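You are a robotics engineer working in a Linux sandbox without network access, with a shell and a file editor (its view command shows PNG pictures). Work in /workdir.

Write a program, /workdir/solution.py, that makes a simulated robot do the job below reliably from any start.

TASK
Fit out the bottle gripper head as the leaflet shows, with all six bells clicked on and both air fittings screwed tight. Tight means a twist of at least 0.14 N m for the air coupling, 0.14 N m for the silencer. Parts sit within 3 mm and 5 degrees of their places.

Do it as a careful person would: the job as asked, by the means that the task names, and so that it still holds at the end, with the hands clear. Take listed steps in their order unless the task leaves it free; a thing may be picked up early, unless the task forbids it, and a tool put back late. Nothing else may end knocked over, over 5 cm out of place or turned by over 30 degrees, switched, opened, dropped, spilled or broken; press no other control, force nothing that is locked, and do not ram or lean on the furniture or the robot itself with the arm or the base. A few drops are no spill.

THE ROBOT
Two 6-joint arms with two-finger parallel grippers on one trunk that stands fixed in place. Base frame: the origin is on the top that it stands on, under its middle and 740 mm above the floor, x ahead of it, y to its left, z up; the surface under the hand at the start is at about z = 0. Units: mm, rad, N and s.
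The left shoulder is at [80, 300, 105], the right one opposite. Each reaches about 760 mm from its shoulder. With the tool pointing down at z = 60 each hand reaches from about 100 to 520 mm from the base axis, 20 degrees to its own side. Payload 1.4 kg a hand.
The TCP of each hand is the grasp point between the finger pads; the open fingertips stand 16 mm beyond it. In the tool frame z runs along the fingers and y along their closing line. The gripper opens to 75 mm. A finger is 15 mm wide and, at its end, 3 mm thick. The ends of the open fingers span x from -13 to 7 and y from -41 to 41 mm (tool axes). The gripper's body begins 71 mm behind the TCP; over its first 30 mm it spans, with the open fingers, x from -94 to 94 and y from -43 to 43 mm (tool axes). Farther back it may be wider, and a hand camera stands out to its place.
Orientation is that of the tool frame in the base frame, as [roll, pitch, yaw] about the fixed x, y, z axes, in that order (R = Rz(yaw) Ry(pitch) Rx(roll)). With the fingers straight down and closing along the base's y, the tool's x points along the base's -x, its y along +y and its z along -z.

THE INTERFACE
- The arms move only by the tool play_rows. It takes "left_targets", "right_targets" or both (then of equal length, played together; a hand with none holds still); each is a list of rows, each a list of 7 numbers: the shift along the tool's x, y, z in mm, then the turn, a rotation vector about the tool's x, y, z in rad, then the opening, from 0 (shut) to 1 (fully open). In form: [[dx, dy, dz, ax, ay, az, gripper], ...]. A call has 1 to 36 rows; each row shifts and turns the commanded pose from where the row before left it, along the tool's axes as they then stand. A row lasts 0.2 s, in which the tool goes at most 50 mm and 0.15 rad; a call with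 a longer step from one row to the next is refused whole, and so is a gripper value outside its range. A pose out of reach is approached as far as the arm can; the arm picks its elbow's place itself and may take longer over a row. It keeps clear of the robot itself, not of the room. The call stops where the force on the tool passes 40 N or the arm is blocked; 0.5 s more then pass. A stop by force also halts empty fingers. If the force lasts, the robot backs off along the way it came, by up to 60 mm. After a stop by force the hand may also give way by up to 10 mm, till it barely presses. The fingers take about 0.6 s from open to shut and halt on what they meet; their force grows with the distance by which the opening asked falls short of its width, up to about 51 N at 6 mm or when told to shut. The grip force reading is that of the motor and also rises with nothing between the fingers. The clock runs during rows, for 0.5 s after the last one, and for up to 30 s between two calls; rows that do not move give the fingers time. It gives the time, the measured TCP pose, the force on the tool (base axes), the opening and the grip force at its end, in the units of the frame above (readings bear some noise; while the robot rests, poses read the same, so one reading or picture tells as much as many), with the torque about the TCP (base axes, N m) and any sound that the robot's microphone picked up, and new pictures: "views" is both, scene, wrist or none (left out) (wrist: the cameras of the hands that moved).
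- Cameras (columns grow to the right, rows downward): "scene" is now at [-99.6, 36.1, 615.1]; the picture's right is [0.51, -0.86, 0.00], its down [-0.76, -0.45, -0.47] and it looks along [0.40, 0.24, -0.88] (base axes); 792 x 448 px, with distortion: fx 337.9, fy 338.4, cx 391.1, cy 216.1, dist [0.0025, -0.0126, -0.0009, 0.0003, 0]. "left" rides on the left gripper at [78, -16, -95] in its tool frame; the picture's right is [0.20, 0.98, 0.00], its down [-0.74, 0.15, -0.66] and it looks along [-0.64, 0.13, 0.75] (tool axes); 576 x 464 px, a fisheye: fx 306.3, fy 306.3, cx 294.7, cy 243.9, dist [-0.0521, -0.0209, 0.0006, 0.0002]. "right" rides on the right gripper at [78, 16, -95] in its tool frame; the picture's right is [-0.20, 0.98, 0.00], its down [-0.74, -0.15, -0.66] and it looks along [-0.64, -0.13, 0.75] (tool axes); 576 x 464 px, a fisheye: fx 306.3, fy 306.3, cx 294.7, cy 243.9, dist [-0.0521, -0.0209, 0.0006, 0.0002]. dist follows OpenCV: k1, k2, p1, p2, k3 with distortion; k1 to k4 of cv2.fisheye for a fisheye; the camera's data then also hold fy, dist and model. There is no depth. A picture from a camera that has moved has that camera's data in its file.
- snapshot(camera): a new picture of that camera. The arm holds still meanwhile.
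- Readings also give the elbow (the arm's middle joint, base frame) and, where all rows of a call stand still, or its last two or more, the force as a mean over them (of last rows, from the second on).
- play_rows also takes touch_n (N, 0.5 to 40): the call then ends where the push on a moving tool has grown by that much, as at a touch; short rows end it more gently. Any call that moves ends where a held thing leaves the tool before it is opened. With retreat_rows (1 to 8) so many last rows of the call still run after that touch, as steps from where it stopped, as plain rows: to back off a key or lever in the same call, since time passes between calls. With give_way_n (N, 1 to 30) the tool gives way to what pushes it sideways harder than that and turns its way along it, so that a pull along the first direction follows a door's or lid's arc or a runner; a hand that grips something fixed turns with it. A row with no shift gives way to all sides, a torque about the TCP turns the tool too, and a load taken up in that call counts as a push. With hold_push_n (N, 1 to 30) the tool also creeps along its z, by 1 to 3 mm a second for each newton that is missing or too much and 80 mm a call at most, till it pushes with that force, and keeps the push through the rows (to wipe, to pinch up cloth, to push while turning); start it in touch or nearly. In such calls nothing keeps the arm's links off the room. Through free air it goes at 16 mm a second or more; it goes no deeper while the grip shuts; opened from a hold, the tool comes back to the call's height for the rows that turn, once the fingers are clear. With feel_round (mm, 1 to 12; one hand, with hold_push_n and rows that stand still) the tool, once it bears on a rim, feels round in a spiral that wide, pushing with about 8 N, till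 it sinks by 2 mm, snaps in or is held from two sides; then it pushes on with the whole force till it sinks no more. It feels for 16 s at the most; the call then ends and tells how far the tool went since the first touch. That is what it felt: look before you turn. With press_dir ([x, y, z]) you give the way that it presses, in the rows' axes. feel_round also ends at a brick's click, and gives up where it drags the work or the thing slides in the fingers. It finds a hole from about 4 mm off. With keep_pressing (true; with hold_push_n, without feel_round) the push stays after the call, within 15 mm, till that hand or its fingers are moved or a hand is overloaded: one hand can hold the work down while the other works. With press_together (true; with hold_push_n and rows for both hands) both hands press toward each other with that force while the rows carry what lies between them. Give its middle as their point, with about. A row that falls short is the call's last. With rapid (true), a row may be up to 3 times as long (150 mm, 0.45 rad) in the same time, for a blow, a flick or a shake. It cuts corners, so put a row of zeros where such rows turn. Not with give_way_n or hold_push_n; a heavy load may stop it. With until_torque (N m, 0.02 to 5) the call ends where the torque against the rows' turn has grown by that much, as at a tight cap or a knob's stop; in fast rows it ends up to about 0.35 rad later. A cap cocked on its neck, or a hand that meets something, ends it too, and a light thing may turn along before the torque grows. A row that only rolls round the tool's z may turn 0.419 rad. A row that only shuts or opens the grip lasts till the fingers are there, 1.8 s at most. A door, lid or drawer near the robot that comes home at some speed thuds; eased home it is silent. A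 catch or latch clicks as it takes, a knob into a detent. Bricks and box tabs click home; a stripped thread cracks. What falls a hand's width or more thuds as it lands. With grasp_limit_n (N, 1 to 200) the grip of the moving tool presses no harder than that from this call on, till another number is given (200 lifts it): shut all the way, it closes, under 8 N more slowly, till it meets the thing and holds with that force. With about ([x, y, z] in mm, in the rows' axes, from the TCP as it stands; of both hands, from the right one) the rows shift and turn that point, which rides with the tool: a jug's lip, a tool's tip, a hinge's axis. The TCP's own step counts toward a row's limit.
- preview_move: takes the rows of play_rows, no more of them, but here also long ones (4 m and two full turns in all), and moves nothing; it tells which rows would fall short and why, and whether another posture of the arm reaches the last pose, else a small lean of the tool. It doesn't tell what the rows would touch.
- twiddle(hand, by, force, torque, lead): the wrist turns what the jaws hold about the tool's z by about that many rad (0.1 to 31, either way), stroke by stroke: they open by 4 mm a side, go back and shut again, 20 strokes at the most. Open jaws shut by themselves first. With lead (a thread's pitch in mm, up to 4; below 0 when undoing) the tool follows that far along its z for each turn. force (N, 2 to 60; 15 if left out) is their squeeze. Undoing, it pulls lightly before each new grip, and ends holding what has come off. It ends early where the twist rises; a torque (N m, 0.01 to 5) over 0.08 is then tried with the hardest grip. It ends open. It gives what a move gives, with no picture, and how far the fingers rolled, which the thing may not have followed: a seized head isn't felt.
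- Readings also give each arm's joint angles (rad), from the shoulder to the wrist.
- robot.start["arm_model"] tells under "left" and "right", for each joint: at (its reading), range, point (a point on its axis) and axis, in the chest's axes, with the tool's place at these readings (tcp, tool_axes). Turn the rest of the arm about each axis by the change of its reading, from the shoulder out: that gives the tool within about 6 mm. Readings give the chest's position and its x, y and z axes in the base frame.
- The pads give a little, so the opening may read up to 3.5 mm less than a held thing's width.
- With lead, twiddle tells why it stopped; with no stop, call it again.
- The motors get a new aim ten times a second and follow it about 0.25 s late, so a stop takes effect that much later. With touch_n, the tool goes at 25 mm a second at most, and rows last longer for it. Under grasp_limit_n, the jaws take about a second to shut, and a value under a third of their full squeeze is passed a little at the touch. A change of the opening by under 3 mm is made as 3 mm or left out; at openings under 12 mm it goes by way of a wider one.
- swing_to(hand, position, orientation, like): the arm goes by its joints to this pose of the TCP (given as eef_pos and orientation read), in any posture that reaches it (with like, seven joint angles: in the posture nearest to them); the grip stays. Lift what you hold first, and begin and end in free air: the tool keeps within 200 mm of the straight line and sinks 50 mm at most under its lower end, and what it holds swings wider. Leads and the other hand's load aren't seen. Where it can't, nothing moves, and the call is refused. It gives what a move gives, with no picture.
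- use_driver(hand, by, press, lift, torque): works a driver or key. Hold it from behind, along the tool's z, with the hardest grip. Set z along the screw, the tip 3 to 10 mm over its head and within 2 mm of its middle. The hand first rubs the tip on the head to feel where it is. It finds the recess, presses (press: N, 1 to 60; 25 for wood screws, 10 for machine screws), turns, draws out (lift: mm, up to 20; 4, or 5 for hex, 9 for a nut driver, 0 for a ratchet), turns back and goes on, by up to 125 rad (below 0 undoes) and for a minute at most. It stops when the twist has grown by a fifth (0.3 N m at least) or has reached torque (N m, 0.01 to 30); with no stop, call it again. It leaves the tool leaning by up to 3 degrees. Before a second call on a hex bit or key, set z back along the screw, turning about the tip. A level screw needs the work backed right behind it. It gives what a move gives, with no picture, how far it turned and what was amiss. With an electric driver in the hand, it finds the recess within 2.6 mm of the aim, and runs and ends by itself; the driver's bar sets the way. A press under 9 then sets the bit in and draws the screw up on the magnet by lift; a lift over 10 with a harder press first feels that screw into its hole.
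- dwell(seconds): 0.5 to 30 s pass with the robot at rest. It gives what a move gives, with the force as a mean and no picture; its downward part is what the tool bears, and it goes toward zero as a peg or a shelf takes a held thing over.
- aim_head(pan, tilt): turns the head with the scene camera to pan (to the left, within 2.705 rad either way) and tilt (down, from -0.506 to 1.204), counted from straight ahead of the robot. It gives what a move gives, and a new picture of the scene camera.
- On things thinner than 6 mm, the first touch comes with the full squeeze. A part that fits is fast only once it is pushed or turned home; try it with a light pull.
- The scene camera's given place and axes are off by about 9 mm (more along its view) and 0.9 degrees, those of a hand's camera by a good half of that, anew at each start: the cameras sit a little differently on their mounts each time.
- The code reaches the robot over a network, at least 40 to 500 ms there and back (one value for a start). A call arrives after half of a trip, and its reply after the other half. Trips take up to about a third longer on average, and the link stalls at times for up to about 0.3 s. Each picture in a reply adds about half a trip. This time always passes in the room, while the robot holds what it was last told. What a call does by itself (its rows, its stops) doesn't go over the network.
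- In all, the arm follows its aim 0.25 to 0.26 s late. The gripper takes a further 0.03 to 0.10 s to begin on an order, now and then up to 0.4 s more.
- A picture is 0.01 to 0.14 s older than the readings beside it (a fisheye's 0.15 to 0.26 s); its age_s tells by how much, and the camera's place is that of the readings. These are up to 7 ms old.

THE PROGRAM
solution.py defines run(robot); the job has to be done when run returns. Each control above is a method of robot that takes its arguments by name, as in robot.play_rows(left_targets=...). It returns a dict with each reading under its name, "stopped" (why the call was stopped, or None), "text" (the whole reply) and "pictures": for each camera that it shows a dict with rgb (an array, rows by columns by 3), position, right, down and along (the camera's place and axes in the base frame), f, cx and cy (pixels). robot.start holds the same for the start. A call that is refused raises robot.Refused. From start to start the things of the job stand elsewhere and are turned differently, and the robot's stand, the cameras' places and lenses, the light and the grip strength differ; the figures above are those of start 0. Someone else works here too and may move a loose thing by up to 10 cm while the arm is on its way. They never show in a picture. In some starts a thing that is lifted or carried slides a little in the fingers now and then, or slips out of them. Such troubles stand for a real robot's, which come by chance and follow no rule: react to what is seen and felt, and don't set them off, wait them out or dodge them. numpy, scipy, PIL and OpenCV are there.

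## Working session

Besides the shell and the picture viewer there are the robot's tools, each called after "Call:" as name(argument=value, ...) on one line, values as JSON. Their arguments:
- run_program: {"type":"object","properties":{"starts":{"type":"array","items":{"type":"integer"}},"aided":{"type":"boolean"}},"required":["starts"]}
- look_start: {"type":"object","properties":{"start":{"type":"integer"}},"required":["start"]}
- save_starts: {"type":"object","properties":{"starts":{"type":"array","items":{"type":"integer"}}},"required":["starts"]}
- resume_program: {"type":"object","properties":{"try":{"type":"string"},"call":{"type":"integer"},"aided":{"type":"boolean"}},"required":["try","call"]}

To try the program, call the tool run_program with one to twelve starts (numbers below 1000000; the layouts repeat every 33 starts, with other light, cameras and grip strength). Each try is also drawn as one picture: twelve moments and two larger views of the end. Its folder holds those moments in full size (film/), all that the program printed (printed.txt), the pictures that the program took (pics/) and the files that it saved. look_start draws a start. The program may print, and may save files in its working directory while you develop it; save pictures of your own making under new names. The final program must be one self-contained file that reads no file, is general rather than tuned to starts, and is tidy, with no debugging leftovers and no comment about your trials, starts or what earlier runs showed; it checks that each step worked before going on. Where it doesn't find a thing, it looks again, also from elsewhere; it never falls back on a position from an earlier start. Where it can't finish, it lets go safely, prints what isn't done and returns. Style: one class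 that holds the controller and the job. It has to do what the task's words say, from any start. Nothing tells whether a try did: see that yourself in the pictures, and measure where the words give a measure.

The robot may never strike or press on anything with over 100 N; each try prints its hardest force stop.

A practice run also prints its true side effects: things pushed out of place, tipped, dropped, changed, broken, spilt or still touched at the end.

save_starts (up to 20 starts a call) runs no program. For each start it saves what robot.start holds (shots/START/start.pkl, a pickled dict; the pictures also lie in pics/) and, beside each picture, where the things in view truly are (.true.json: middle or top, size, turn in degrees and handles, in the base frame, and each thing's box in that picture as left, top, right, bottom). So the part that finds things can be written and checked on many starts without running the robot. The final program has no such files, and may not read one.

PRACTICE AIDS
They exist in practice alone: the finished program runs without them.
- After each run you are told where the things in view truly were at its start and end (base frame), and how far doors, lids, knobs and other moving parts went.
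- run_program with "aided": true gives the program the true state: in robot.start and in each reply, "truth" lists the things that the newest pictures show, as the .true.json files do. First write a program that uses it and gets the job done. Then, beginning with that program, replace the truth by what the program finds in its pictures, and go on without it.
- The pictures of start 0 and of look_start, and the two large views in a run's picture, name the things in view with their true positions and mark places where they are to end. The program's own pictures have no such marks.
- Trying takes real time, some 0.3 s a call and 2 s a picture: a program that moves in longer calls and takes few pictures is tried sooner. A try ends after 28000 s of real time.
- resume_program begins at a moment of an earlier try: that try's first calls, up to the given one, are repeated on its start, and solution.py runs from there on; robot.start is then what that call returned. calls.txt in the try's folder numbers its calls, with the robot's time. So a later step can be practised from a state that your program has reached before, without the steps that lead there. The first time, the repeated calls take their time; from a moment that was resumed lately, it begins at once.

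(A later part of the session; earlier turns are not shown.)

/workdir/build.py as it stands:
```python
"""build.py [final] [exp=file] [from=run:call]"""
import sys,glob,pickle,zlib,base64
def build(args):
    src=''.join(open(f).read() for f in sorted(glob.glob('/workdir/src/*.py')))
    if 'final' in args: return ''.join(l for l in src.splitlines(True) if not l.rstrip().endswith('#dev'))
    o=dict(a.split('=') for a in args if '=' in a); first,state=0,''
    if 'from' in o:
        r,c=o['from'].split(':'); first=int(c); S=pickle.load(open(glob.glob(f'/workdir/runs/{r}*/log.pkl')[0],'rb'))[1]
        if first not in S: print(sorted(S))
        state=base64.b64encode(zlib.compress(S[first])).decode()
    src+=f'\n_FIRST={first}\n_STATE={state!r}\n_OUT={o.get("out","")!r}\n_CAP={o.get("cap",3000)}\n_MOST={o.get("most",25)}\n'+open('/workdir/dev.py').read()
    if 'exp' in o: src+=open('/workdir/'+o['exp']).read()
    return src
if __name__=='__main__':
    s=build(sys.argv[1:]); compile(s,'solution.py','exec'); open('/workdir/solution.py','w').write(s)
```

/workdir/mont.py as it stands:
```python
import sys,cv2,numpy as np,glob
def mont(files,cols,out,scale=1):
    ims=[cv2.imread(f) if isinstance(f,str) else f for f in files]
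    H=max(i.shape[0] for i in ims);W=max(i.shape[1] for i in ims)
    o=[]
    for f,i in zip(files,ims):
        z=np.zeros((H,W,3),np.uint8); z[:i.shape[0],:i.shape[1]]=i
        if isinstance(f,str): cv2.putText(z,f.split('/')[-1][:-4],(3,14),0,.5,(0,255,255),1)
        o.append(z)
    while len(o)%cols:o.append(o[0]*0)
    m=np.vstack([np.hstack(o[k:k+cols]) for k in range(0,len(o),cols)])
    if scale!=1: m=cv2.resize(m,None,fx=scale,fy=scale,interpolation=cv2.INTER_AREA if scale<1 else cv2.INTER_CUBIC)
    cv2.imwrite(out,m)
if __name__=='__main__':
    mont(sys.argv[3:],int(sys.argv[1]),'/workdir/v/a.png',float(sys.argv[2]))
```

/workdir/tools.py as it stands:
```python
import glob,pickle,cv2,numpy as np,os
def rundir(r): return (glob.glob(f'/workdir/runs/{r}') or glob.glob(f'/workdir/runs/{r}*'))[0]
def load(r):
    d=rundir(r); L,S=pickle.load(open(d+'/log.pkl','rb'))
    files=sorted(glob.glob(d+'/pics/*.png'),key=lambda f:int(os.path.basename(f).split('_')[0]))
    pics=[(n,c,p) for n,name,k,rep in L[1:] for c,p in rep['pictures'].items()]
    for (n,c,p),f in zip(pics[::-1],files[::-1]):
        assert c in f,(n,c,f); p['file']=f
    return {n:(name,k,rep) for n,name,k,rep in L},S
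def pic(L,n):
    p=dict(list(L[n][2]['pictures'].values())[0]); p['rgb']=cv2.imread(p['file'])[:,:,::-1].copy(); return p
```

```bash
cd /workdir && cat dev.py; ls; ls runs | tail -20; cat p1.py; cat off.py | head -60
```

```text
# ================= development hooks =================
import pickle as _pk, time as _tm, base64 as _b64, zlib as _zl, os as _os, traceback as _tb
np.set_printoptions(precision=2, suppress=True, linewidth=190)
_LOG = []
_N = [_FIRST]
_VIEW = [None]
_FITS = []
_MISHAPS = [0]
def say(*a):
    print(f'[{_N[0]}]', *a, flush=True)
def _flush():
    v = _VIEW[0]
    if v is not None and _FITS:
        im = cv2.resize(np.clip(v.rgb, 0, 255).astype(np.uint8)[:, :, ::-1], None, fx=2, fy=2, interpolation=cv2.INTER_CUBIC)
        for uv, hits, score in _FITS:
            if score < .45: continue
            for u, h in zip(uv, hits):
                cv2.circle(im, tuple(np.rint((u + .5) * 2 - .5).astype(int).tolist()), 1, (0, 255, 0) if h else (255, 0, 255), -1)
            cv2.putText(im, '%.2f' % score, tuple((uv.mean(0) * 2).astype(int).tolist()), 0, .5, (255, 255, 0), 1)
        cv2.imwrite(f'{_OUT}fit{v.n:04d}.jpg', im, [1, 80])
    _FITS.clear()
_develop = develop
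def develop(p):
    _flush(); v = _develop(p); v.n = _N[0]; _VIEW[0] = v; return v
_locate = locate
def locate(view, *a):
    f = _locate(view, *a)
    if f is not None: _FITS.append((f.uv, f.hits, f.score))
    return f
class Spy:
    def __init__(s, r): s.r = r; s.start = r.start; s.Refused = r.Refused; s.keep('start', {}, r.start)
    def keep(s, name, k, rep):
        d = {a: b for a, b in rep.items() if a != 'pictures'}
        d['pictures'] = {c: {a: b for a, b in p.items() if a != 'rgb'} for c, p in (rep.get('pictures') or {}).items()}
        _LOG.append((_N[0], name, k, d))
    def __getattr__(s, name):
        def f(**k):
            _N[0] += 1
            if _LOG[-1][3]['time'] > _CAP or _MISHAPS[0] > _MOST: raise KeyError('cap')
            rep = getattr(s.r, name)(**k); s.keep(name, k, rep)
            if rep.get('stopped') and 'changed by as much' not in rep['stopped']: say('stopped:', rep['stopped'][:150])
            if rep.get('heard') and rep['heard']!='snap': say('heard:', rep['heard'])
            return rep
        return f
_STATES = {}
def checkpoint(job):
    _STATES[_N[0]] = _pk.dumps({k: v for k, v in job.__dict__.items() if k not in ('robot', 'reply')})
def run(robot):
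    job = Job(Spy(robot)); t = _tm.process_time(); t0 = _tm.time()
    if _STATE: job.__dict__.update(_pk.loads(_zl.decompress(_b64.b64decode(_STATE)))); Job.find_workplace = lambda s: None
    try:
        (globals().get('experiment') or Job.work)(job)
    except Exception:
        print(_tb.format_exc())
    finally:
        _flush()
        _pk.dump((_LOG, _STATES), open(_OUT + 'log.pkl', 'wb'))
        say('cpu %.0f wall %.0f sim %.0f' % (_tm.process_time() - t, _tm.time() - t0, job.reply['time']))
def things(job):
    for k in PART: say(k,[(*t.pose[:3,3].round().astype(int).tolist(),int(np.degrees(tilt(t.pose))),int(t.distance)) for t in job.things if t.kind==k])
def arms(job,h):
    e=job.errors[h]; s=np.sqrt(np.diag(job.doubt[h])); k=np.r_[[57.3]*6,1,1,1,[57.3]*3,1,1,1,[57.3]*7]
    say(h,e*k,'\n   +-',s*k)
def rep(job,h,T,tag=''):
    r=job.reply; t=job.tool(h)
    say('  ',tag,'off',(t[:3,3]-T[:3,3]).round(1),np.degrees(twist(t@inverse(T))[3:]).round(1),'F',r[h+'_wrist_force'],'Mz',r[h+'_torque'][2],'w',r[h+'_width'],r[h+'_finger_force'],r.get('heard') or '','T' if r['stopped'] else '')
_out = open(_OUT + 'say.txt', 'w')
_print = print
def say(*a):
    _print(f'[{_N[0]}]', *a, file=_out, flush=True)
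def print(*a):
    say('!!', *a); _MISHAPS[0] += 1
    if 'again' not in str(a[0]): _print(f'[{_N[0]}]', _MISHAPS[0] - 1, 'mishaps;', *[str(x)[-200:] for x in a], flush=True)
build.py
calls.py
cams5.pkl
core.py
crop.py
dev.py
dump.py
e1.py
e2.py
e3.py
ed.py
fake.py
kin.py
lib0.py
mont.py
off.py
p1.py
par5.pkl
pics
plates.pkl
q1.py
q2.py
q3.py
q4.py
r1.py
r2.py
r3.py
r4.py
runs
s1.py
s2.py
s3.py
s4.py
s5.py
s6.py
sh.sh
shots
solution.py
src
src_bak1
src_bak2
st.py
start0
t1.py
t2.py
t3.py
t4.py
t5.py
t6.py
t7.py
t8.py
t9.py
tools.py
v
vis0.py
vis1.py
x0.py
x1.py
x2.py
x3.py
x4.py
x5.py
x6.py
014_start32
014_start7
015_start1
015_start12
015_start19
015_start2
015_start21
015_start22
015_start27
015_start28
015_start29
015_start31
015_start32
015_start7
016_start0
016_start3
016_start4
016_start5
016_start6
016_start8
import os; os.environ['OMP_NUM_THREADS']=os.environ['OPENBLAS_NUM_THREADS']='1'
exec(open('off.py').read())
import time
def virtual(job,verbose=False):
    out=[]; t=time.time(); n=0; slow=0
    for kind in PART:
        k=0
        while job.open_places(kind):
            t1=time.time(); p=job.plan(kind); slow=max(slow,time.time()-t1); k+=1; n+=1
            if p is None or k>12:
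                out.append(f'STUCK {kind} {[t.pose[:3,3].round().tolist() for t in job.things if t.kind==kind]}'); 
                job.things=[t for t in job.things if t.kind!=kind]
                if kind in LAYERS: job.stages=[LAYERS.index(kind)+1]*6
                else: job.fitted.append(kind)
                break
            job.working=p.hand; th=p.thing; job.things=[t for t in job.things if t is not th]
            lean=int(np.degrees(np.arccos(-p.grip[2,2])))
            if p.place is None:
                rest=p.goal@inverse(p.grip)@th.pose
                if tilt(rest)<.7: rest=pose(rest[:3,3]*[1,1,0])
                job.things.append(Record(kind=th.kind,pose=rest,distance=300,tries=0))
                if verbose or th.kind in LAYERS or p.cost>30: out.append(f'{th.kind[:2]}{p.hand[0]}{th.pose[:2,3].astype(int).tolist()}>{rest[:2,3].astype(int).tolist()}{"" if standing(rest) else "ly"} l{lean} c{p.cost:.0f}')
            else:
                if kind in PORTS: job.fitted.append(kind)
                else: job.stages[[s is p.place for s in SOCKETS].index(True)]+=1
                if verbose or p.cost>12: out.append(f'{kind[:2]}{p.hand[0]}{th.pose[:2,3].astype(int).tolist()} l{lean} c{p.cost:.0f}')
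    return n,round(time.time()-t),round(slow,1),'; '.join(out)
if __name__=='__main__':
  for s in sys.argv[1:]:
    L,S=load(f'015_start{s}'); job=job_at(L,S,max(L)); print(s,*virtual(job),flush=True)
"""offline: exec the dev build, rebuild views from a run"""
import build,pickle,sys
exec(build.build(['out=/tmp/']))
from tools import *
from mont import mont
def job_at(L,S,n):
    class R: start=L[n][2]; Refused=ValueError
    job=Job(R); job.__dict__.update(pickle.loads(S[max(k for k in S if k<=n)])); return job
def view_at(L,S,n):
    job=job_at(L,S,n); h=list(L[n][2]['pictures'])[0]; v=_develop(pic(L,n)); v.n=n; v.hand=h; v.angles=job.angles(h)
    v.pose=job.tool(h)@camera_mount(h,job.errors[h]); cover_gripper(v,job.tool(h),job.reply[h+'_width']); return job,v
def draw(v,fits,k=2,half=None):
    im=cv2.resize(np.clip(v.rgb,0,255).astype(np.uint8)[:,:,::-1],None,fx=k,fy=k,interpolation=cv2.INTER_CUBIC)
    for f in fits:
        if f is None: continue
        for u,h in zip(f.uv,f.hits): cv2.circle(im,tuple(np.rint((u+.5)*k-.5).astype(int).tolist()),1,(0,255,0) if h else (255,0,255),-1)
    if half:
        c=(fits[0].uv.min(0)+fits[0].uv.max(0))/2*k; im=cv2.getRectSubPix(im,(2*half,2*half),tuple(c.tolist()))
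    return im
print=_print
```

View /workdir/start0/pics/000_scene.png

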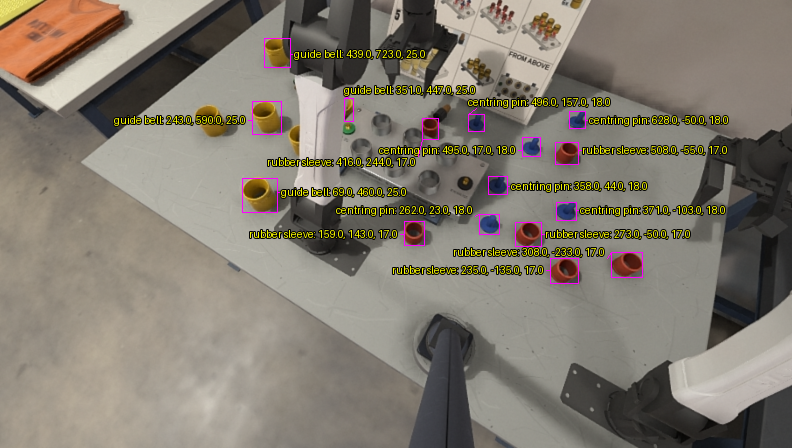

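```bash
cd /workdir && cat runs/016_start3/say.txt | cut -c1-170 | head -150
```

```text
[5] pin [(551, -344, 0, 0, 944), (486, -156, 0, 0, 850), (423, -532, 0, 0, 956), (422, -319, 0, 0, 856), (390, -245, 0, 0, 812), (233, -558, 1, 0, 889)]
[5] sleeve [(513, -251, 0, 0, 889), (408, -78, -1, 0, 790), (345, -347, 0, 0, 825), (284, -463, 0, 0, 853), (160, -367, 0, 0, 759), (117, -152, 0, 0, 669)]
[5] bell [(476, 427, -1, 0, 934), (466, 156, -1, 0, 838), (390, 330, -1, 0, 844), (294, 210, -1, 0, 754), (227, 479, -1, 0, 843), (105, 159, 0, 0, 668)]
[5] coupling [(420, 7, 13, 90, 783)]
[5] silencer [(197, 301, 13, 90, 732)]
[17] pin right cost -10.4 [ 423. -321.   -1.] 0 -> [41.26 82.52  0.  ] lean 9 t 62.0
[20]   pick (0.96, array([ 0.68, -0.85,  0.49]))
[23]   grip 12.5 50.0 [ 0.73 -0.16  1.14]
[28]   plate [-0.21 -0.2   0.22]
[28]   held [0.8, 0.83] [ 0.05 -0.17 -0.5   0.02  0.02 -0.  ]
[30]    over off [ 0.4 -0.3  1.4] [-0.1  0.3 -0. ] F [1.6, 0.4, -0.2] Mz -0.01 w 12.5 49.9  
[31]    lower off [ 0.5 -0.8  2.3] [ 0.1  0.  -0.2] F [1.4, 2.2, 0.0] Mz 0.0 w 12.5 49.7  
[34]   sits 1.0 0.0
[34] pin right cost -9.7 [ 424. -537.    0.] 0 -> [-41.26  82.52   0.  ] lean 9 t 86.5
[38]   pick (0.98, array([0.74, 1.46, 1.62]))
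[41]   grip 12.5 50.4 [ 0.35 -0.79 -0.03]
[46]   plate [-0.51  0.2   0.49]
[46]   held [0.84, 0.85] [ 0.59 -0.03  0.13 -0.02  0.11  0.  ]
[48]    over off [0.1 0.5 1.4] [ 0.1 -0.3  0.1] F [1.1, 2.4, 0.6] Mz 0.0 w 12.5 50.2  
[49]    lower off [ 0.7 -0.7  5.6] [-0.  -0.2 -0.1] F [0.4, -0.1, 0.7] Mz -0.03 w 12.5 49.8  
[50]    lower off [-0.6  0.1  0.1] [-0.2 -0.1  0.1] F [-1.7, -1.5, -0.1] Mz 0.01 w 12.5 50.3  T
[53]   sits 1.0 0.0
[53] pin right cost -9.5 [ 487. -159.   -0.] 0 -> [41.26  0.    0.  ] lean 9 t 116.0
[57]   pick (0.96, array([-0.56,  3.36,  0.91]))
[60]   grip 12.5 49.6 [-0.43  0.8  -0.85]
[65]   plate [ 0.41 -0.22  0.27]
[65]   held [0.88, 0.89] [ 0.78  0.07  0.02 -0.1   0.07  0.02]
[68]    over off [ 0.1  0.2 -0.6] [0.1 0.  0.1] F [-1.0, -0.4, -0.9] Mz 0.0 w 12.5 49.9  
[69]    lower off [-0.7  0.8  5.6] [-0.4 -0.2 -0.2] F [-0.1, -0.4, 1.4] Mz 0.03 w 12.5 50.0  
[70]    lower off [ 0.3 -0.7 -0.2] [ 0.  -0.  -0.4] F [-0.4, -1.2, -0.1] Mz -0.03 w 12.5 50.3  T
[73]   sits 1.0 0.0
[73] pin right cost -8.3 [ 233. -558.    1.] 0 -> [ 41.26 -82.52   0.  ] lean 9 t 142.8
[77]   pick (0.94, array([ 0.95, -2.27, -0.01]))
[80]   grip 12.5 50.0 [ 0.06 -0.04  0.52]
[85]   plate [-0.09  0.31  0.02]
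[85]   held [0.84, 0.91] [ 1.38  0.1   0.65  0.06 -2.98 -0.01]
[87]    over off [ 0.2 -0.8  1.4] [-0.2  0.1 -0.2] F [0.1, 0.2, 0.6] Mz -0.01 w 12.5 50.3  
[88]    lower off [ 0.3 -0.7  3.9] [-0.2 -0.  -0.1] F [0.1, -0.3, 0.0] Mz -0.03 w 12.5 49.7  
[89]    lower off [ 0.1 -0.7  0.5] [-0.2 -0.1  0. ] F [-1.0, 0.1, 0.3] Mz -0.02 w 12.5 50.0  T
[92]   sits 1.0 0.0
[92] pin right cost -7.7 [ 392. -248.   -0.] 0 -> [-41.26   0.     0.  ] lean 9 t 171.4
[96]   pick (0.9, array([-0.89,  1.42,  0.02]))
[99]   grip 12.5 50.2 [-0.45  0.54  0.88]
[104]   plate [ 0.69 -0.51  0.1 ]
[104]   held [0.9, 0.92] [ 0.76  0.04  0.39 -0.09  0.05  0.01]
[106]    over off [-0.4 -0.3  0.5] [0.1 0.  0.1] F [0.0, -0.5, 1.3] Mz 0.03 w 12.5 49.9  
[107]    lower off [-0.3  1.   3.7] [-0.   0.3  0.2] F [0.1, 0.6, -0.3] Mz -0.02 w 12.5 49.9  
[108]    lower off [-0.9  1.3 -0.4] [0.  0.1 0.2] F [-1.4, -0.5, 0.1] Mz 0.01 w 12.5 50.2  T
[111]   sits 1.0 0.0
[111] pin right cost -5.7 [ 554. -347.   -1.] 0 -> [-41.26 -82.52   0.  ] lean 20 t 198.6
[115]   pick (0.9, array([-0.36,  0.55,  1.27]))
[118]   grip 12.5 49.7 [-1.09  0.1   0.04]
[123]   plate [-0.01 -0.21 -0.33]
[123]   held [0.76, 0.94] [ 1.85  0.15  0.27 -0.04 -4.38  0.01]
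[125]    over off [-0.4 -0.3  1.7] [-0.2  0.2  0.1] F [-1.2, -1.2, -0.5] Mz 0.03 w 12.5 49.8  
[126]    lower off [-0.  -0.9  3. ] [-0.2  0.1 -0.1] F [0.2, 0.9, 0.7] Mz 0.02 w 12.5 49.6  
[127]    lower off [-0.3 -0.6  0.8] [-0.  -0.1 -0. ] F [-1.0, -0.5, 1.9] Mz 0.01 w 12.5 49.6  T
[130]   sits 1.0 0.0
[130] sleeve right cost -10.1 [ 284. -464.    0.] 0 -> [41.26 82.52  0.  ] lean 20 t 225.6
[134]   pick (0.88, array([-0.3 ,  0.43, -0.06]))
[137]   grip 26.9 4.2 [ 0.53 -0.21  0.86]
[142]   plate [ 0.76 -0.06  0.31]
[142]   held [0.82, 0.84] [-0.16  0.14 -0.78  0.02 -0.29  0.08]
[145]    over off [ 0.  -0.4 -0.8] [-0.2 -0.1  0.1] F [-0.5, -0.9, -0.2] Mz 0.01 w 26.9 3.7  
[146]    lower off [-1.3 -2.3 14. ] [-0.9  0.5  0.1] F [-3.1, -1.5, 0.0] Mz -0.02 w 35.5 50.6  T
[147]    lower off [-1.8 -2.6  2.9] [-0.5  0.4  0.1] F [0.0, -0.3, 0.4] Mz -0.01 w 36.7 49.5  T
[148]    lower off [-1.7 -2.9  2.6] [-0.4  0.2  0.1] F [0.8, 1.1, 3.3] Mz 0.01 w 36.7 49.9  T
[149] ]
right_elbow: [142.8, -200.8, 345.0]
right joints allow a turn about the tool's z of: [2.269, -1.92]
the right tool went since the first touch: [0.0, -0.1, -0.5]
chest position: [0.0, -0.0, 105.2]
chest axes: [[1.0, 0.0, 0.0001], [0.0, 1.0, 0.0], [-0.0001, 0.0, 1.0]]
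head pan, tilt: [-0.042, 0.949]
[149]    felt off [-2.2 -3.4  0.5] [ 1.9 -1.2 -0.8] F [-2.1, -1.1, 7.9] Mz 0.04 w 36.7 50.4  
[152]   sits (0.74, array([ 0.06,  0.05,  1.35,  0.77, -0.57,  0.  ]))
[152] sleeve right cost -9.7 [ 514. -252.    1.] 0 -> [-41.26  82.52   0.  ] lean 9 t 275.4
[156]   pick (0.89, array([-0.09,  0.29, -1.57]))
[160]   grip 26.9 3.3 [-1.97 -0.39 -0.75]
[165]   plate [-0.66  0.34  0.46]
[165]   held [0.73, 0.85] [ 0.14  0.55 -5.    0.26 -1.03  0.09]
[167]    over off [ 0.6 -0.1  0.6] [-0.  -0.1  0. ] F [0.9, 1.8, -0.3] Mz 0.02 w 26.9 3.4  
[168]    lower off [-2.4 -2.8 16.1] [-1.1  0.5  0.2] F [-2.0, -2.2, 0.2] Mz 0.02 w 34.3 50.3  T
[169]    lower off [-1.4 -3.8 16.2] [-0.8  0.2 -0. ] F [0.0, -1.5, 0.3] Mz 0.02 w 35.5 49.6  T
[170] 
right_elbow: [138.1, -163.9, 331.2]
right joints allow a turn about the tool's z of: [2.094, -2.094]
the right tool went since the first touch: [0.1, -0.1, -5.6]
chest position: [0.0, -0.0, 105.2]
chest axes: [[1.0, 0.0, 0.0001], [0.0, 1.0, 0.0], [-0.0001, 0.0, 1.0]]
head pan, tilt: [-0.042, 0.949]
[170]    felt off [-1.8 -2.6  9.5] [-3.7  2.1  0.3] F [-3.4, -4.6, 6.8] Mz -0.13 w 35.5 50.1  
[172]   plate [-0.57  0.1  -0.12]
[172]   held [0.35, 0.63] [  0.71  -0.1   -0.23   0.25 -15.24  -0.04]
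[172] !! Trying again: a sleeve has slid too far in the fingers
[178]   held [0.6, 0.63] [-0.29 -0.15  0.45  0.06  0.04 -0.01]
[180]    down off [-0.2  0.9  2.5] [ 0.2  0.1 -0.1] F [-1.5, 1.1, -0.6] Mz -0.01 w 35.5 50.2  T
[182] sleeve right cost -9.7 [ 344. -348.    0.] 0 -> [-41.26  82.52   0.  ] lean 9 t 336.0
[186]   pick (0.89, array([ 0.34,  0.38, -0.98]))
[190]   grip 28.1 3.2 [-0.65  0.09 -0.2 ]
[195]   plate [ 0.85 -0.49  0.15]
[195]   held [0.72, 0.85] [ 1.08  0.44 -3.09  0.27 -0.83  0.02]
[197]    over off [ 1.1 -0.5  0.3] [-0.2 -0.1 -0. ] F [0.7, 1.1, 0.6] Mz 0.0 w 28.1 2.9  
[198]    lower off [-1.5 -1.1 11.1] [-0.5  0.4  0.1] F [-2.3, -1.0, 0.8] Mz 0.0 w 36.3 50.2  
[199]    lower off [-1.7 -0.9  3.1] [0.  0.3 0.2] F [-0.1, -0.5, 0.3] Mz 0.03 w 36.3 49.6  T
[200]    lower off [-1.7 -1.1  2.4] [-0.1  0.3  0.1] F [-0.7, 0.3, 2.1] Mz -0.01 w 36.3 50.1  T
[203]   sits (0.81, array([ 0.25,  0.17,  0.41, -0.12, -0.09, -0.  ]))
[203] sleeve right cost -9.5 [ 301. -513.   -0.] 0 -> [41.26  0.    0.  ] lean 9 t 366.2
[207]   pick (0.9, array([ 0.26, -0.37, -0.8 ]))
[210]   grip 26.9 3.7 [-0.99  0.19  0.4 ]
[215]   plate [ 0.74 -0.84  0.32]
[215]   held [0.62, 0.86] [ 1.68  0.63 -3.42  0.34 -0.85 -0.03]
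[217]    over off [-0.4 -1.  -0.4] [-0.1  0.2  0. ] F [-1.0, -2.1, -0.9] Mz -0.01 w 26.5 3.9  
[218]    lower off [-1.3 -1.1 11.1] [-0.5  0.5  0. ] F [0.8, 0.0, 1.0] Mz -0.02 w 32.8 34.3  
[219]    lower off [-2.5 -1.9  3.6] [-0.2  0.5 -0. ] F [-1.4, -0.7, -0.5] Mz 0.0 w 35.9 49.7  T
[220]    lower off [-1.7 -1.5  2.9] [-0.2  0.5 -0. ] F [-0.9, -0.1, 0.8] Mz 0.04 w 35.9 50.3  T
[221] ]
right_elbow: [156.9, -211.9, 345.0]
right joints allow a turn about the tool's z of: [2.094, -2.094]
the right tool went since the first touch: [0.2, -0.2, 0.0]
chest position: [0.0, -0.0, 105.2]
chest axes: [[1.0, 0.0, 0.0001], [0.0, 1.0, 0.0], [-0.0001, 0.0, 1.0]]
head pan, tilt: [-0.042, 0.949]
[221]    felt off [-2.2 -1.1  1.5] [ 0.   0.2 -0.5] F [-1.8, -1.5, 8.8] Mz -0.06 w 35.9 49.6  
[224]   sits (0.83, array([ 0.14, -0.8 ,  0.59,  0.  ,  0.13,  0.  ]))
[224] sleeve right cost -8.2 [ 116. -151.    1.] 0 -> [ 41.26 -82.52   0.  ] lean 9 t 414.5
[228]   pick (0.92, array([ 0.01, -0.36, -0.51]))
[231]   grip 28.5 3.4 [-0.43 -0.86  0.32]
[236]   plate [0.08 0.39 0.02]
[236]   held [0.69, 0.85] [ 0.99  0.38 -2.18  0.09 -0.53  0.22]
[238]    over off [-0.1  0.2 -0.2] [ 0.   0.1 -0.1] F [1.9, 0.7, 0.3] Mz -0.01 w 28.5 2.8  
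[239]    lower off [-2.4 -1.4 10.7] [-0.1  0.3  0.1] F [0.3, -0.1, -0.2] Mz -0.01 w 36.3 50.0  
[240]    lower off [-2.8 -0.8  3. ] [-0.4  0.6  0.2] F [-1.4, -2.0, 0.9] Mz 0.0 w 36.7 50.5  T
[241]    lower off [-2.5 -1.7  3. ] [-0.3  0.5  0. ] F [-2.0, -1.5, -0.6] Mz 0.01 w 36.7 49.5  T
[242] 
right_elbow: [122.9, -261.0, 363.0]
right joints allow a turn about the tool's z of: [2.094, -2.094]
the right tool went since the first touch: [-0.4, -0.3, 0.3]
chest position: [0.0, -0.0, 105.2]
chest axes: [[1.0, 0.0, 0.0001], [0.0, 1.0, 0.0], [-0.0001, 0.0, 1.0]]
head pan, tilt: [-0.042, 0.949]
[242]    felt off [-3.8 -1.1  2.2] [ 0.3 -0.8  0.4] F [-0.2, -1.0, 7.6] Mz 0.01 w 36.7 50.0  
[245]   sits (0.87, array([ 0.02,  0.26,  0.53,  0.47,  0.04, -0.  ]))
[245] sleeve right cost -7.9 [408. -78.   1.] 0 -> [-41.26   0.     0.  ] lean 9 t 461.1
[249]   pick (0.84, array([-0.51, -0.78, -0.8 ]))
[252]   grip 28.1 3.1 [ 0.38 -1.18  0.6 ]
[257]   plate [ 0.17 -0.15  0.13]
[257]   held [0.7, 0.81] [ 1.06  0.32 -1.8   0.1  -0.99 -0.04]
[259]    over off [-0.2  1.2  0.1] [-0.3  0.2  0.4] F [-0.1, 0.1, -0.7] Mz 0.0 w 28.1 3.1  
[260]    lower off [-1.6 -3.6  9.6] [-0.8  0.7 -0. ] F [0.3, 0.5, 0.7] Mz 0.02 w 35.9 50.0  
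```

```bash
cd /workdir && cat runs/016_start3/printed.txt | tail -30; ls runs/016_start3 | head -20; cat tools.py | head -40; cat crop.py; cat calls.py
```

```text
[669] 2 mishaps; The head is fitted out.
calls.txt
film
film.png
fit0005.jpg
fit0007.jpg
fit0009.jpg
fit0011.jpg
fit0013.jpg
fit0015.jpg
fit0017.jpg
fit0020.jpg
fit0028.jpg
fit0034.jpg
fit0038.jpg
fit0046.jpg
fit0053.jpg
fit0057.jpg
fit0065.jpg
fit0073.jpg
fit0077.jpg
import glob,pickle,cv2,numpy as np,os
def rundir(r): return (glob.glob(f'/workdir/runs/{r}') or glob.glob(f'/workdir/runs/{r}*'))[0]
def load(r):
    d=rundir(r); L,S=pickle.load(open(d+'/log.pkl','rb'))
    files=sorted(glob.glob(d+'/pics/*.png'),key=lambda f:int(os.path.basename(f).split('_')[0]))
    pics=[(n,c,p) for n,name,k,rep in L[1:] for c,p in rep['pictures'].items()]
    for (n,c,p),f in zip(pics[::-1],files[::-1]):
        assert c in f,(n,c,f); p['file']=f
    return {n:(name,k,rep) for n,name,k,rep in L},S
def pic(L,n):
    p=dict(list(L[n][2]['pictures'].values())[0]); p['rgb']=cv2.imread(p['file'])[:,:,::-1].copy(); return p
import sys,os
from tools import *
from mont import mont
run=rundir(sys.argv[1]); cols=int(sys.argv[2]); mode=sys.argv[3]; L,_=load(sys.argv[1])
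ims=[]
for n in sys.argv[4:]:
    raw=n.endswith('r'); n=int(n.rstrip('r'))
    f=f'{run}/fit{n:04d}.jpg'
    im=cv2.imread(f) if os.path.exists(f) and not raw else cv2.resize(pic(L,n)['rgb'][:,:,::-1],None,fx=2,fy=2,interpolation=cv2.INTER_CUBIC)
    if mode=='c': im=im[200:600,370:770].copy()
    elif mode=='m': im=cv2.resize(im[60:760,200:960],None,fx=.6,fy=.6,interpolation=cv2.INTER_AREA)
    else: im=cv2.resize(im,None,fx=.5,fy=.5,interpolation=cv2.INTER_AREA)
    cv2.putText(im,str(n),(3,16),0,.6,(0,255,255),2); ims.append(im)
mont(ims,cols,'/workdir/v/a.png')
import sys
from tools import *
np.set_printoptions(precision=2,suppress=True,linewidth=200)
L,S=load(sys.argv[1])
for n in range(int(sys.argv[2]),int(sys.argv[3])+1):
    name,k,r=L[n]; h='left' if 'left_targets' in k else 'right'; rows=k.get(h+'_targets',[])
    print(n,h[0] if rows else name,len(rows),rows and round(rows[-1][6]*75),r[h+'_eef_pos'],np.delete(r[h+'_joint angles'],2).round(2),'w',r[h+'_width'],r[h+'_finger_force'],'F',r[h+'_wrist_force'],(r['stopped'] or '')[17:70],r.get('heard') or '')
```

```bash
cd /workdir && rm -f v/a.png; python3 crop.py 016_start3 3 m 134r 142r 152r 156 195 203; sed -n 150,330p runs/016_start3/say.txt | grep -v '^[rch]' | cut -c1-170 | tail -120
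```

```text
[361]    press off [-0.5  0.  -4.9] [-0.1 -0.3 -0.1] F [-0.7, 2.2, 3.1] Mz 0.02 w 53.0 49.7  
[362]    press off [-0.5 -0.1 -5.4] [ 0.  -0.2 -0.2] F [-0.2, 0.7, 7.7] Mz 0.02 w 53.0 50.3  
[363]    press off [-0.2  0.3 -5.8] [-0.1 -0.2 -0.1] F [0.1, 0.8, 13.0] Mz 0.0 w 53.0 50.2  
[364]    press off [-0.5  0.6 -6.8] [-0.3 -0.4 -0.1] F [-0.7, 1.7, 16.7] Mz 0.07 w 53.0 50.1  
[365]    press off [-0.5  0.4 -8. ] [-0.4 -0.5 -0.1] F [-5.0, 5.0, 17.6] Mz 0.01 w 53.0 50.0 snap 
[366]    eased off [ 0.6  0.4 -5.9] [ 0.3 -0.  -0.1] F [-2.8, 4.5, 0.0] Mz -0.07 w 53.0 50.0  
[369]   sits (0.94, array([-0.38,  0.12,  0.32, -0.17,  0.13,  0.  ]))
[369] bell left cost -9.8 [292. 210.   1.] 0 -> [-41.26 -82.52   0.  ] lean 20 t 690.9
[373]   pick (0.9, array([ 0.26,  0.84, -0.57]))
[376]   grip 51.5 49.9 [-0.15 -0.54  0.49]
[381]   plate [1.09 0.28 0.03]
[381]   held [0.87, 0.88] [-0.02 -0.02 -0.42 -0.09 -0.44  0.03]
[383]    over off [ 0.5  0.5 -1.8] [ 0.3 -0.  -0. ] F [1.3, -2.4, 1.1] Mz 0.02 w 51.5 49.7  
[384]    lower off [-0.8 -0.2  4.3] [ 0.6  0.2 -0.2] F [0.5, -2.2, 0.3] Mz 0.04 w 51.5 50.0  
[385]    press off [-0.3  0.4 -2.9] [-0.5 -0.2 -0. ] F [0.3, -0.8, 7.0] Mz -0.02 w 51.5 49.8  
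[386]    press off [-1.1  0.2 -3.8] [-0.5 -0.2 -0. ] F [0.0, 0.4, 11.7] Mz -0.01 w 51.5 49.9  
[387]    press off [-1.1  0.3 -4.4] [-0.7 -0.3 -0. ] F [0.0, 1.5, 13.8] Mz 0.02 w 51.5 49.9  
[388]    press off [-1.   0.7 -5. ] [-0.8 -0.4 -0. ] F [-1.6, 1.6, 17.1] Mz -0.01 w 51.5 50.4  
[389]    press off [-1.1  0.6 -6.4] [-0.9 -0.3  0.1] F [-0.9, 1.5, 20.2] Mz -0.02 w 51.5 50.4 snap 
[390]    eased off [-0.2  0.8 -3.7] [-0.3 -0.   0.1] F [-1.2, 4.9, -2.5] Mz -0.1 w 51.5 49.7  
[393]   sits (0.94, array([ 0.08,  0.29,  0.24,  0.01, -0.1 ,  0.  ]))
[393] bell left cost -9.3 [227. 479.  -1.] 0 -> [ 41.26 -82.52   0.  ] lean 29 t 721.8
[397]   pick (0.92, array([-1.36, -0.91,  3.57]))
[400]   grip 53.0 49.9 [ 0.03 -0.01  0.65]
[405]   plate [-1.16 -0.72  0.18]
[405]   held [0.78, 0.77] [-0.26 -0.01  0.22 -0.09 -0.26  0.05]
[407]    over off [-0.3  1.1 -2.9] [ 0.7  0.3 -0. ] F [2.6, -3.0, 0.2] Mz -0.01 w 53.0 50.1  
[408]    lower off [0.4 0.7 5.7] [ 0.2  0.2 -0. ] F [0.6, -1.6, 0.6] Mz -0.01 w 53.0 50.0  
[409]    lower off [0.2 0.5 1.2] [-0.1 -0.1 -0.1] F [0.0, -0.3, 1.2] Mz 0.05 w 53.0 50.1  
[410]    press off [-0.6  0.2 -1.5] [-0.2 -0.2 -0. ] F [0.8, 1.4, 8.5] Mz 0.0 w 53.0 49.9  
[411]    press off [-0.1  0.7 -2. ] [-0.3 -0.3  0. ] F [-1.0, 1.9, 12.3] Mz 0.0 w 53.0 50.0  
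[412]    press off [-0.1  0.8 -2.8] [-0.4 -0.3  0. ] F [-2.3, 3.0, 15.0] Mz 0.03 w 53.0 49.5  
[413]    press off [-0.7  0.4 -3.4] [-0.7 -0.5 -0.1] F [-2.6, 4.2, 17.7] Mz 0.04 w 53.0 49.8  
[414]    press off [-0.8  0.8 -4.6] [-1.1 -0.5  0. ] F [-3.1, 4.1, 18.7] Mz 0.03 w 53.0 50.1 snap 
[415]    eased off [ 0.2  0.7 -1.8] [-0.4 -0.1  0.2] F [-5.2, 4.1, -2.6] Mz 0.08 w 53.0 49.2  
[418]   sits (0.94, array([-0.32,  0.16,  0.2 , -0.12, -0.05,  0.  ]))
[418] bell left cost -9.3 [477. 427.   1.] 0 -> [-41.26   0.     0.  ] lean 20 t 758.1
[422]   pick (0.86, array([-2.18, -0.55,  1.42]))
[425]   grip 53.0 50.3 [-0.41  0.1   1.37]
[430]   plate [0.57 0.65 0.26]
[430]   held [0.7, 0.7] [-0.78 -0.15 -0.39  0.   -0.18 -0.  ]
[432]    over off [-0.1  1.  -1. ] [0.1 0.1 0.2] F [1.9, -1.3, -0.5] Mz 0.04 w 53.0 50.4  
[433]    lower off [-0.2  0.4  5.3] [-0.   0.1  0.1] F [-1.1, 1.7, -0.6] Mz 0.04 w 53.0 49.6  
[434]    press off [-0.9  0.1 -5. ] [-0.2  0.  -0. ] F [-1.5, 2.1, 7.2] Mz -0.01 w 53.0 50.0  
[435]    press off [-0.8  0.2 -5.4] [-0.4 -0.1  0.1] F [-2.3, 2.2, 9.1] Mz -0.01 w 53.0 50.3  
[436]    press off [-0.9  0.4 -6.2] [-0.5 -0.2 -0. ] F [-0.9, 1.1, 16.4] Mz 0.0 w 53.0 49.9  
[437]    press off [-0.8  0.7 -7.1] [-0.8 -0.3  0.1] F [-2.4, 1.5, 19.1] Mz 0.06 w 53.0 49.9 snap 
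[438]    eased off [-0.9  0.2 -5.6] [-0.5 -0.2  0. ] F [-2.8, 2.5, 0.3] Mz 0.09 w 53.0 49.7  
[441]   sits (0.9, array([-0.15,  0.18,  0.2 , -0.05,  0.06,  0.  ]))
[441] bell left cost -8.3 [388. 330.   1.] 0 -> [-41.26  82.52   0.  ] lean 9 t 789.9
[445]   pick (0.83, array([-0.53, -0.68,  0.06]))
[449]   grip 53.0 50.5 [-0.71 -0.92  0.38]
[454]   plate [-1.08 -0.41  0.25]
[454]   held [0.68, 0.66] [ 0.08 -0.14 -0.8   0.11 -0.04 -0.02]
[456]    over off [0.5 0.4 1.8] [0.2 0.  0.2] F [1.7, -0.9, 0.0] Mz -0.01 w 53.0 49.9  
[457]    lower off [-1.   0.6  4.3] [-0.1 -0.2 -0. ] F [0.7, -1.8, 0.1] Mz 0.0 w 53.0 50.1  
[458]    press off [-0.1  0.3 -3.8] [-0.3 -0.1  0.1] F [0.3, -0.7, 11.8] Mz -0.01 w 53.0 49.8  
[459]    press off [ 0.2  0.4 -4.8] [-0.3 -0.1  0.1] F [-0.4, 0.5, 16.8] Mz 0.02 w 53.0 49.9  
[460]    press off [ 0.8  0.5 -6.1] [-0.5 -0.3 -0. ] F [0.3, -1.4, 20.3] Mz -0.01 w 52.6 49.9 snap 
[461]    eased off [ 1.2  0.3 -4.7] [-0.1  0.  -0.1] F [-1.9, 3.3, -0.9] Mz -0.09 w 52.6 49.5  
[464]   sits (0.91, array([-0.16,  0.07,  0.25,  0.01,  0.07,  0.  ]))
[466] coupling right cost 59.5 [422.   6.  12.] 90 -> [ 277. -588.   21.] lean 0 t 828.1
[469]   pick (0.9, array([-1.56,  1.53,  0.9 ]))
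[472]   grip 26.1 49.9 [-0.55  0.92  0.43]
[477]   held [0.8, 0.8] [-0.5   0.02 -0.38  0.   -0.04  0.1 ]
[479]    down off [ 0.2 -0.1 -1.1] [0.  0.  0.1] F [-0.6, 0.6, 0.1] Mz 0.01 w 26.1 50.4  T
[481] coupling right cost 15.2 [ 289. -582.   12.] 90 -> [171. -85.  22.] lean 38 t 856.9
[485]   pick (0.99, array([-0.65,  2.19, -0.28]))
[488]   grip 25.7 50.1 [0.59 0.48 1.45]
[493]   held [0.62, 0.66] [-0.43 -0.06 -0.38  0.04  0.04  0.05]
[495]    down off [ 0.9 -2.1  0.2] [-0.7 -0.2  0.3] F [-0.4, -0.6, 2.9] Mz 0.01 w 25.7 49.8  
[497] coupling right cost -6.5 [172. -86.   0.] 0 -> [  0. 146.   0.] lean 20 t 887.5
[501]   pick (0.93, array([ 0.33,  3.15, -1.4 ]))
[504]   grip 25.7 50.3 [-0.28  0.59  0.  ]
[509]   plate [ 0.52 -0.77  0.77]
[509]   held [0.53, 0.56] [-0.6   0.02 -0.4   0.02  0.01 -0.01]
[511]    over off [0.7 0.  0.7] [ 0.3 -0.   0.2] F [1.8, 3.0, 0.6] Mz -0.02 w 25.7 50.2  
[512]    lower off [-0.5  1.3  6.1] [0.2 0.2 0.3] F [-0.3, 0.5, -0.2] Mz -0.04 w 25.7 49.9  
[512]   stroke -0.132 -2.112
[515]    stroke 0.0 off [-0.2  0.5  4.3] [0.1 0.1 0.6] F [0.4, 1.3, 8.0] Mz 0.05 w 25.7 21.1  
[520]    stroke 2.1 off [-0.8  0.6  4.3] [0.3 0.7 0.6] F [0.3, 0.6, 0.1] Mz -0.01 w 25.7 19.6  
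[524]    stroke 4.1 off [-1.9  1.2  1.5] [0.2 0.7 0.4] F [-1.4, -2.9, 0.5] Mz 0.05 w 26.1 18.3  
[531]    stroke 6.0 off [-1.9  1.3  1.9] [0.2 0.5 0.3] F [-1.2, -3.4, 0.2] Mz 0.02 w 26.1 19.0  
[536]    stroke 8.0 off [-1.1  0.7  1.9] [0.4 0.4 0.8] F [-0.7, -2.3, 0.7] Mz 0.04 w 26.1 18.2  
[540]    stroke 10.0 off [-1.9  1.   0.5] [0.1 0.8 0.4] F [-2.3, -2.5, -0.5] Mz 0.06 w 25.7 19.7  
[544]    stroke 12.0 off [-1.4  0.8 -0.3] [0.5 0.7 0.5] F [-1.7, -3.0, -0.2] Mz 0.04 w 26.1 18.2  
[549]    stroke 13.9 off [-1.6  1.1 -0.2] [0.1 0.6 0.4] F [-0.5, -3.4, -0.4] Mz 0.02 w 26.1 18.9  
[553]    stroke 15.9 off [-1.4  1.2  0.2] [0.  0.3 0.4] F [-1.6, -4.7, -1.7] Mz 0.05 w 26.1 18.6  
[559] stopped: stopped in row 7 (right hand): the torque grew by the amount asked; the commanded pose is now the measured one
[559]    stroke 17.9 off [-0.5 -2.7  0.2] [ 0.2  0.4 67.8] F [0.9, 0.6, 0.5] Mz -0.07 w 25.7 18.2  T
[574]   twists [0.16 0.11 0.12 0.14 0.17 0.22 0.22 0.29 0.23 0.22 0.22 0.17]
[577]   sits (0.97, array([ 0.27,  0.01,  0.69,  0.1 , -0.09, -0.  ]))
[579] silencer left cost 17.6 [196. 303.  13.] 90 -> [170. -34.  20.] lean 35 t 1040.3
[582]   pick (0.9, array([-0.15, -0.64, -0.19]))
[585]   grip 25.7 49.8 [-0.83  0.24  0.2 ]
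[590]   held [0.55, 0.61] [ 0.45  0.32 -0.91 -0.07  0.15  0.11]
[592]    down off [ 0.3 -1.8 -0.7] [-0.8 -0.4  0.2] F [1.0, -0.2, 2.9] Mz -0.04 w 25.7 50.5  
[596] silencer right cost -1.7 [172. -38.   0.] 0 -> [   0. -146.    0.] lean 20 t 1073.9
[599]   pick (0.97, array([-0.22,  3.22, -2.17]))
[602]   grip 25.4 49.8 [ 0.84  1.02 -0.21]
[607]   plate [-0.36 -0.07 -0.14]
[607]   held [0.52, 0.6] [-0.33 -0.05 -1.64 -0.29  0.53  0.1 ]
[609]    over off [0.4 0.4 2. ] [-0.1 -0.2  0.2] F [0.2, -0.9, 0.6] Mz 0.01 w 25.4 49.5  
[610]    lower off [0.4 1.1 5.2] [ 0.1 -0.4 -0.1] F [1.1, -0.4, 0.8] Mz 0.0 w 25.4 50.0  T
[610]   stroke -0.132 -2.112
[613]    stroke 0.0 off [ 1.  -0.9  3.6] [-0.1  0.1  0.2] F [-1.5, -0.8, 4.9] Mz 0.02 w 25.7 21.5  
[617]    stroke 2.1 off [0.8 0.1 3. ] [ 0.3 -0.3  0.3] F [-0.6, -0.2, 2.3] Mz 0.01 w 26.1 17.8  
[622]    stroke 4.1 off [0.2 0.5 2.9] [-0.  -0.3  0.7] F [-0.4, -1.7, 1.8] Mz 0.03 w 26.1 18.1  
[626]    stroke 6.1 off [0.7 0.1 2.6] [-0.3 -0.3  0.6] F [-0.3, -1.2, 3.4] Mz 0.03 w 26.1 18.0  
[631]    stroke 8.0 off [0.5 0.5 1.9] [ 0.  -0.2  0.5] F [-0.9, -2.2, -0.3] Mz 0.04 w 25.7 18.9  
[636]    stroke 10.0 off [0.5 0.1 1.7] [0.1 0.  0.6] F [0.6, -0.3, 4.8] Mz 0.08 w 25.7 18.8  
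[641]    stroke 12.0 off [0.6 0.1 0.9] [-0.1  0.1  0.7] F [-3.0, -1.3, 0.4] Mz 0.03 w 26.1 18.4  
[645]    stroke 13.9 off [0.3 0.1 0.8] [ 0.3 -0.2  0.6] F [-0.5, -0.5, 0.8] Mz 0.03 w 26.1 18.3  
[650]    stroke 15.9 off [ 0.3 -0.1  0.9] [ 0.3 -0.2  0.4] F [-0.7, -2.8, 0.7] Mz 0.04 w 25.7 18.7  
[654] stopped: stopped in row 7 (right hand): the torque grew by the amount asked; the commanded pose is now the measured one
[654]    stroke 17.9 off [ 0.6 -3.5  0.7] [ 0.2 -0.5 69.9] F [0.1, 0.8, 1.1] Mz -0.14 w 25.7 18.2  T
[664]   twists [0.21 0.06 0.18 0.21 0.2  0.33 0.29]
[667]   sits (0.86, array([ 0.22,  0.13,  0.28, -0.24, -0.21,  0.  ]))
[669] !! The head is fitted out.
[669] cpu 62 wall 2043 sim 1219
```

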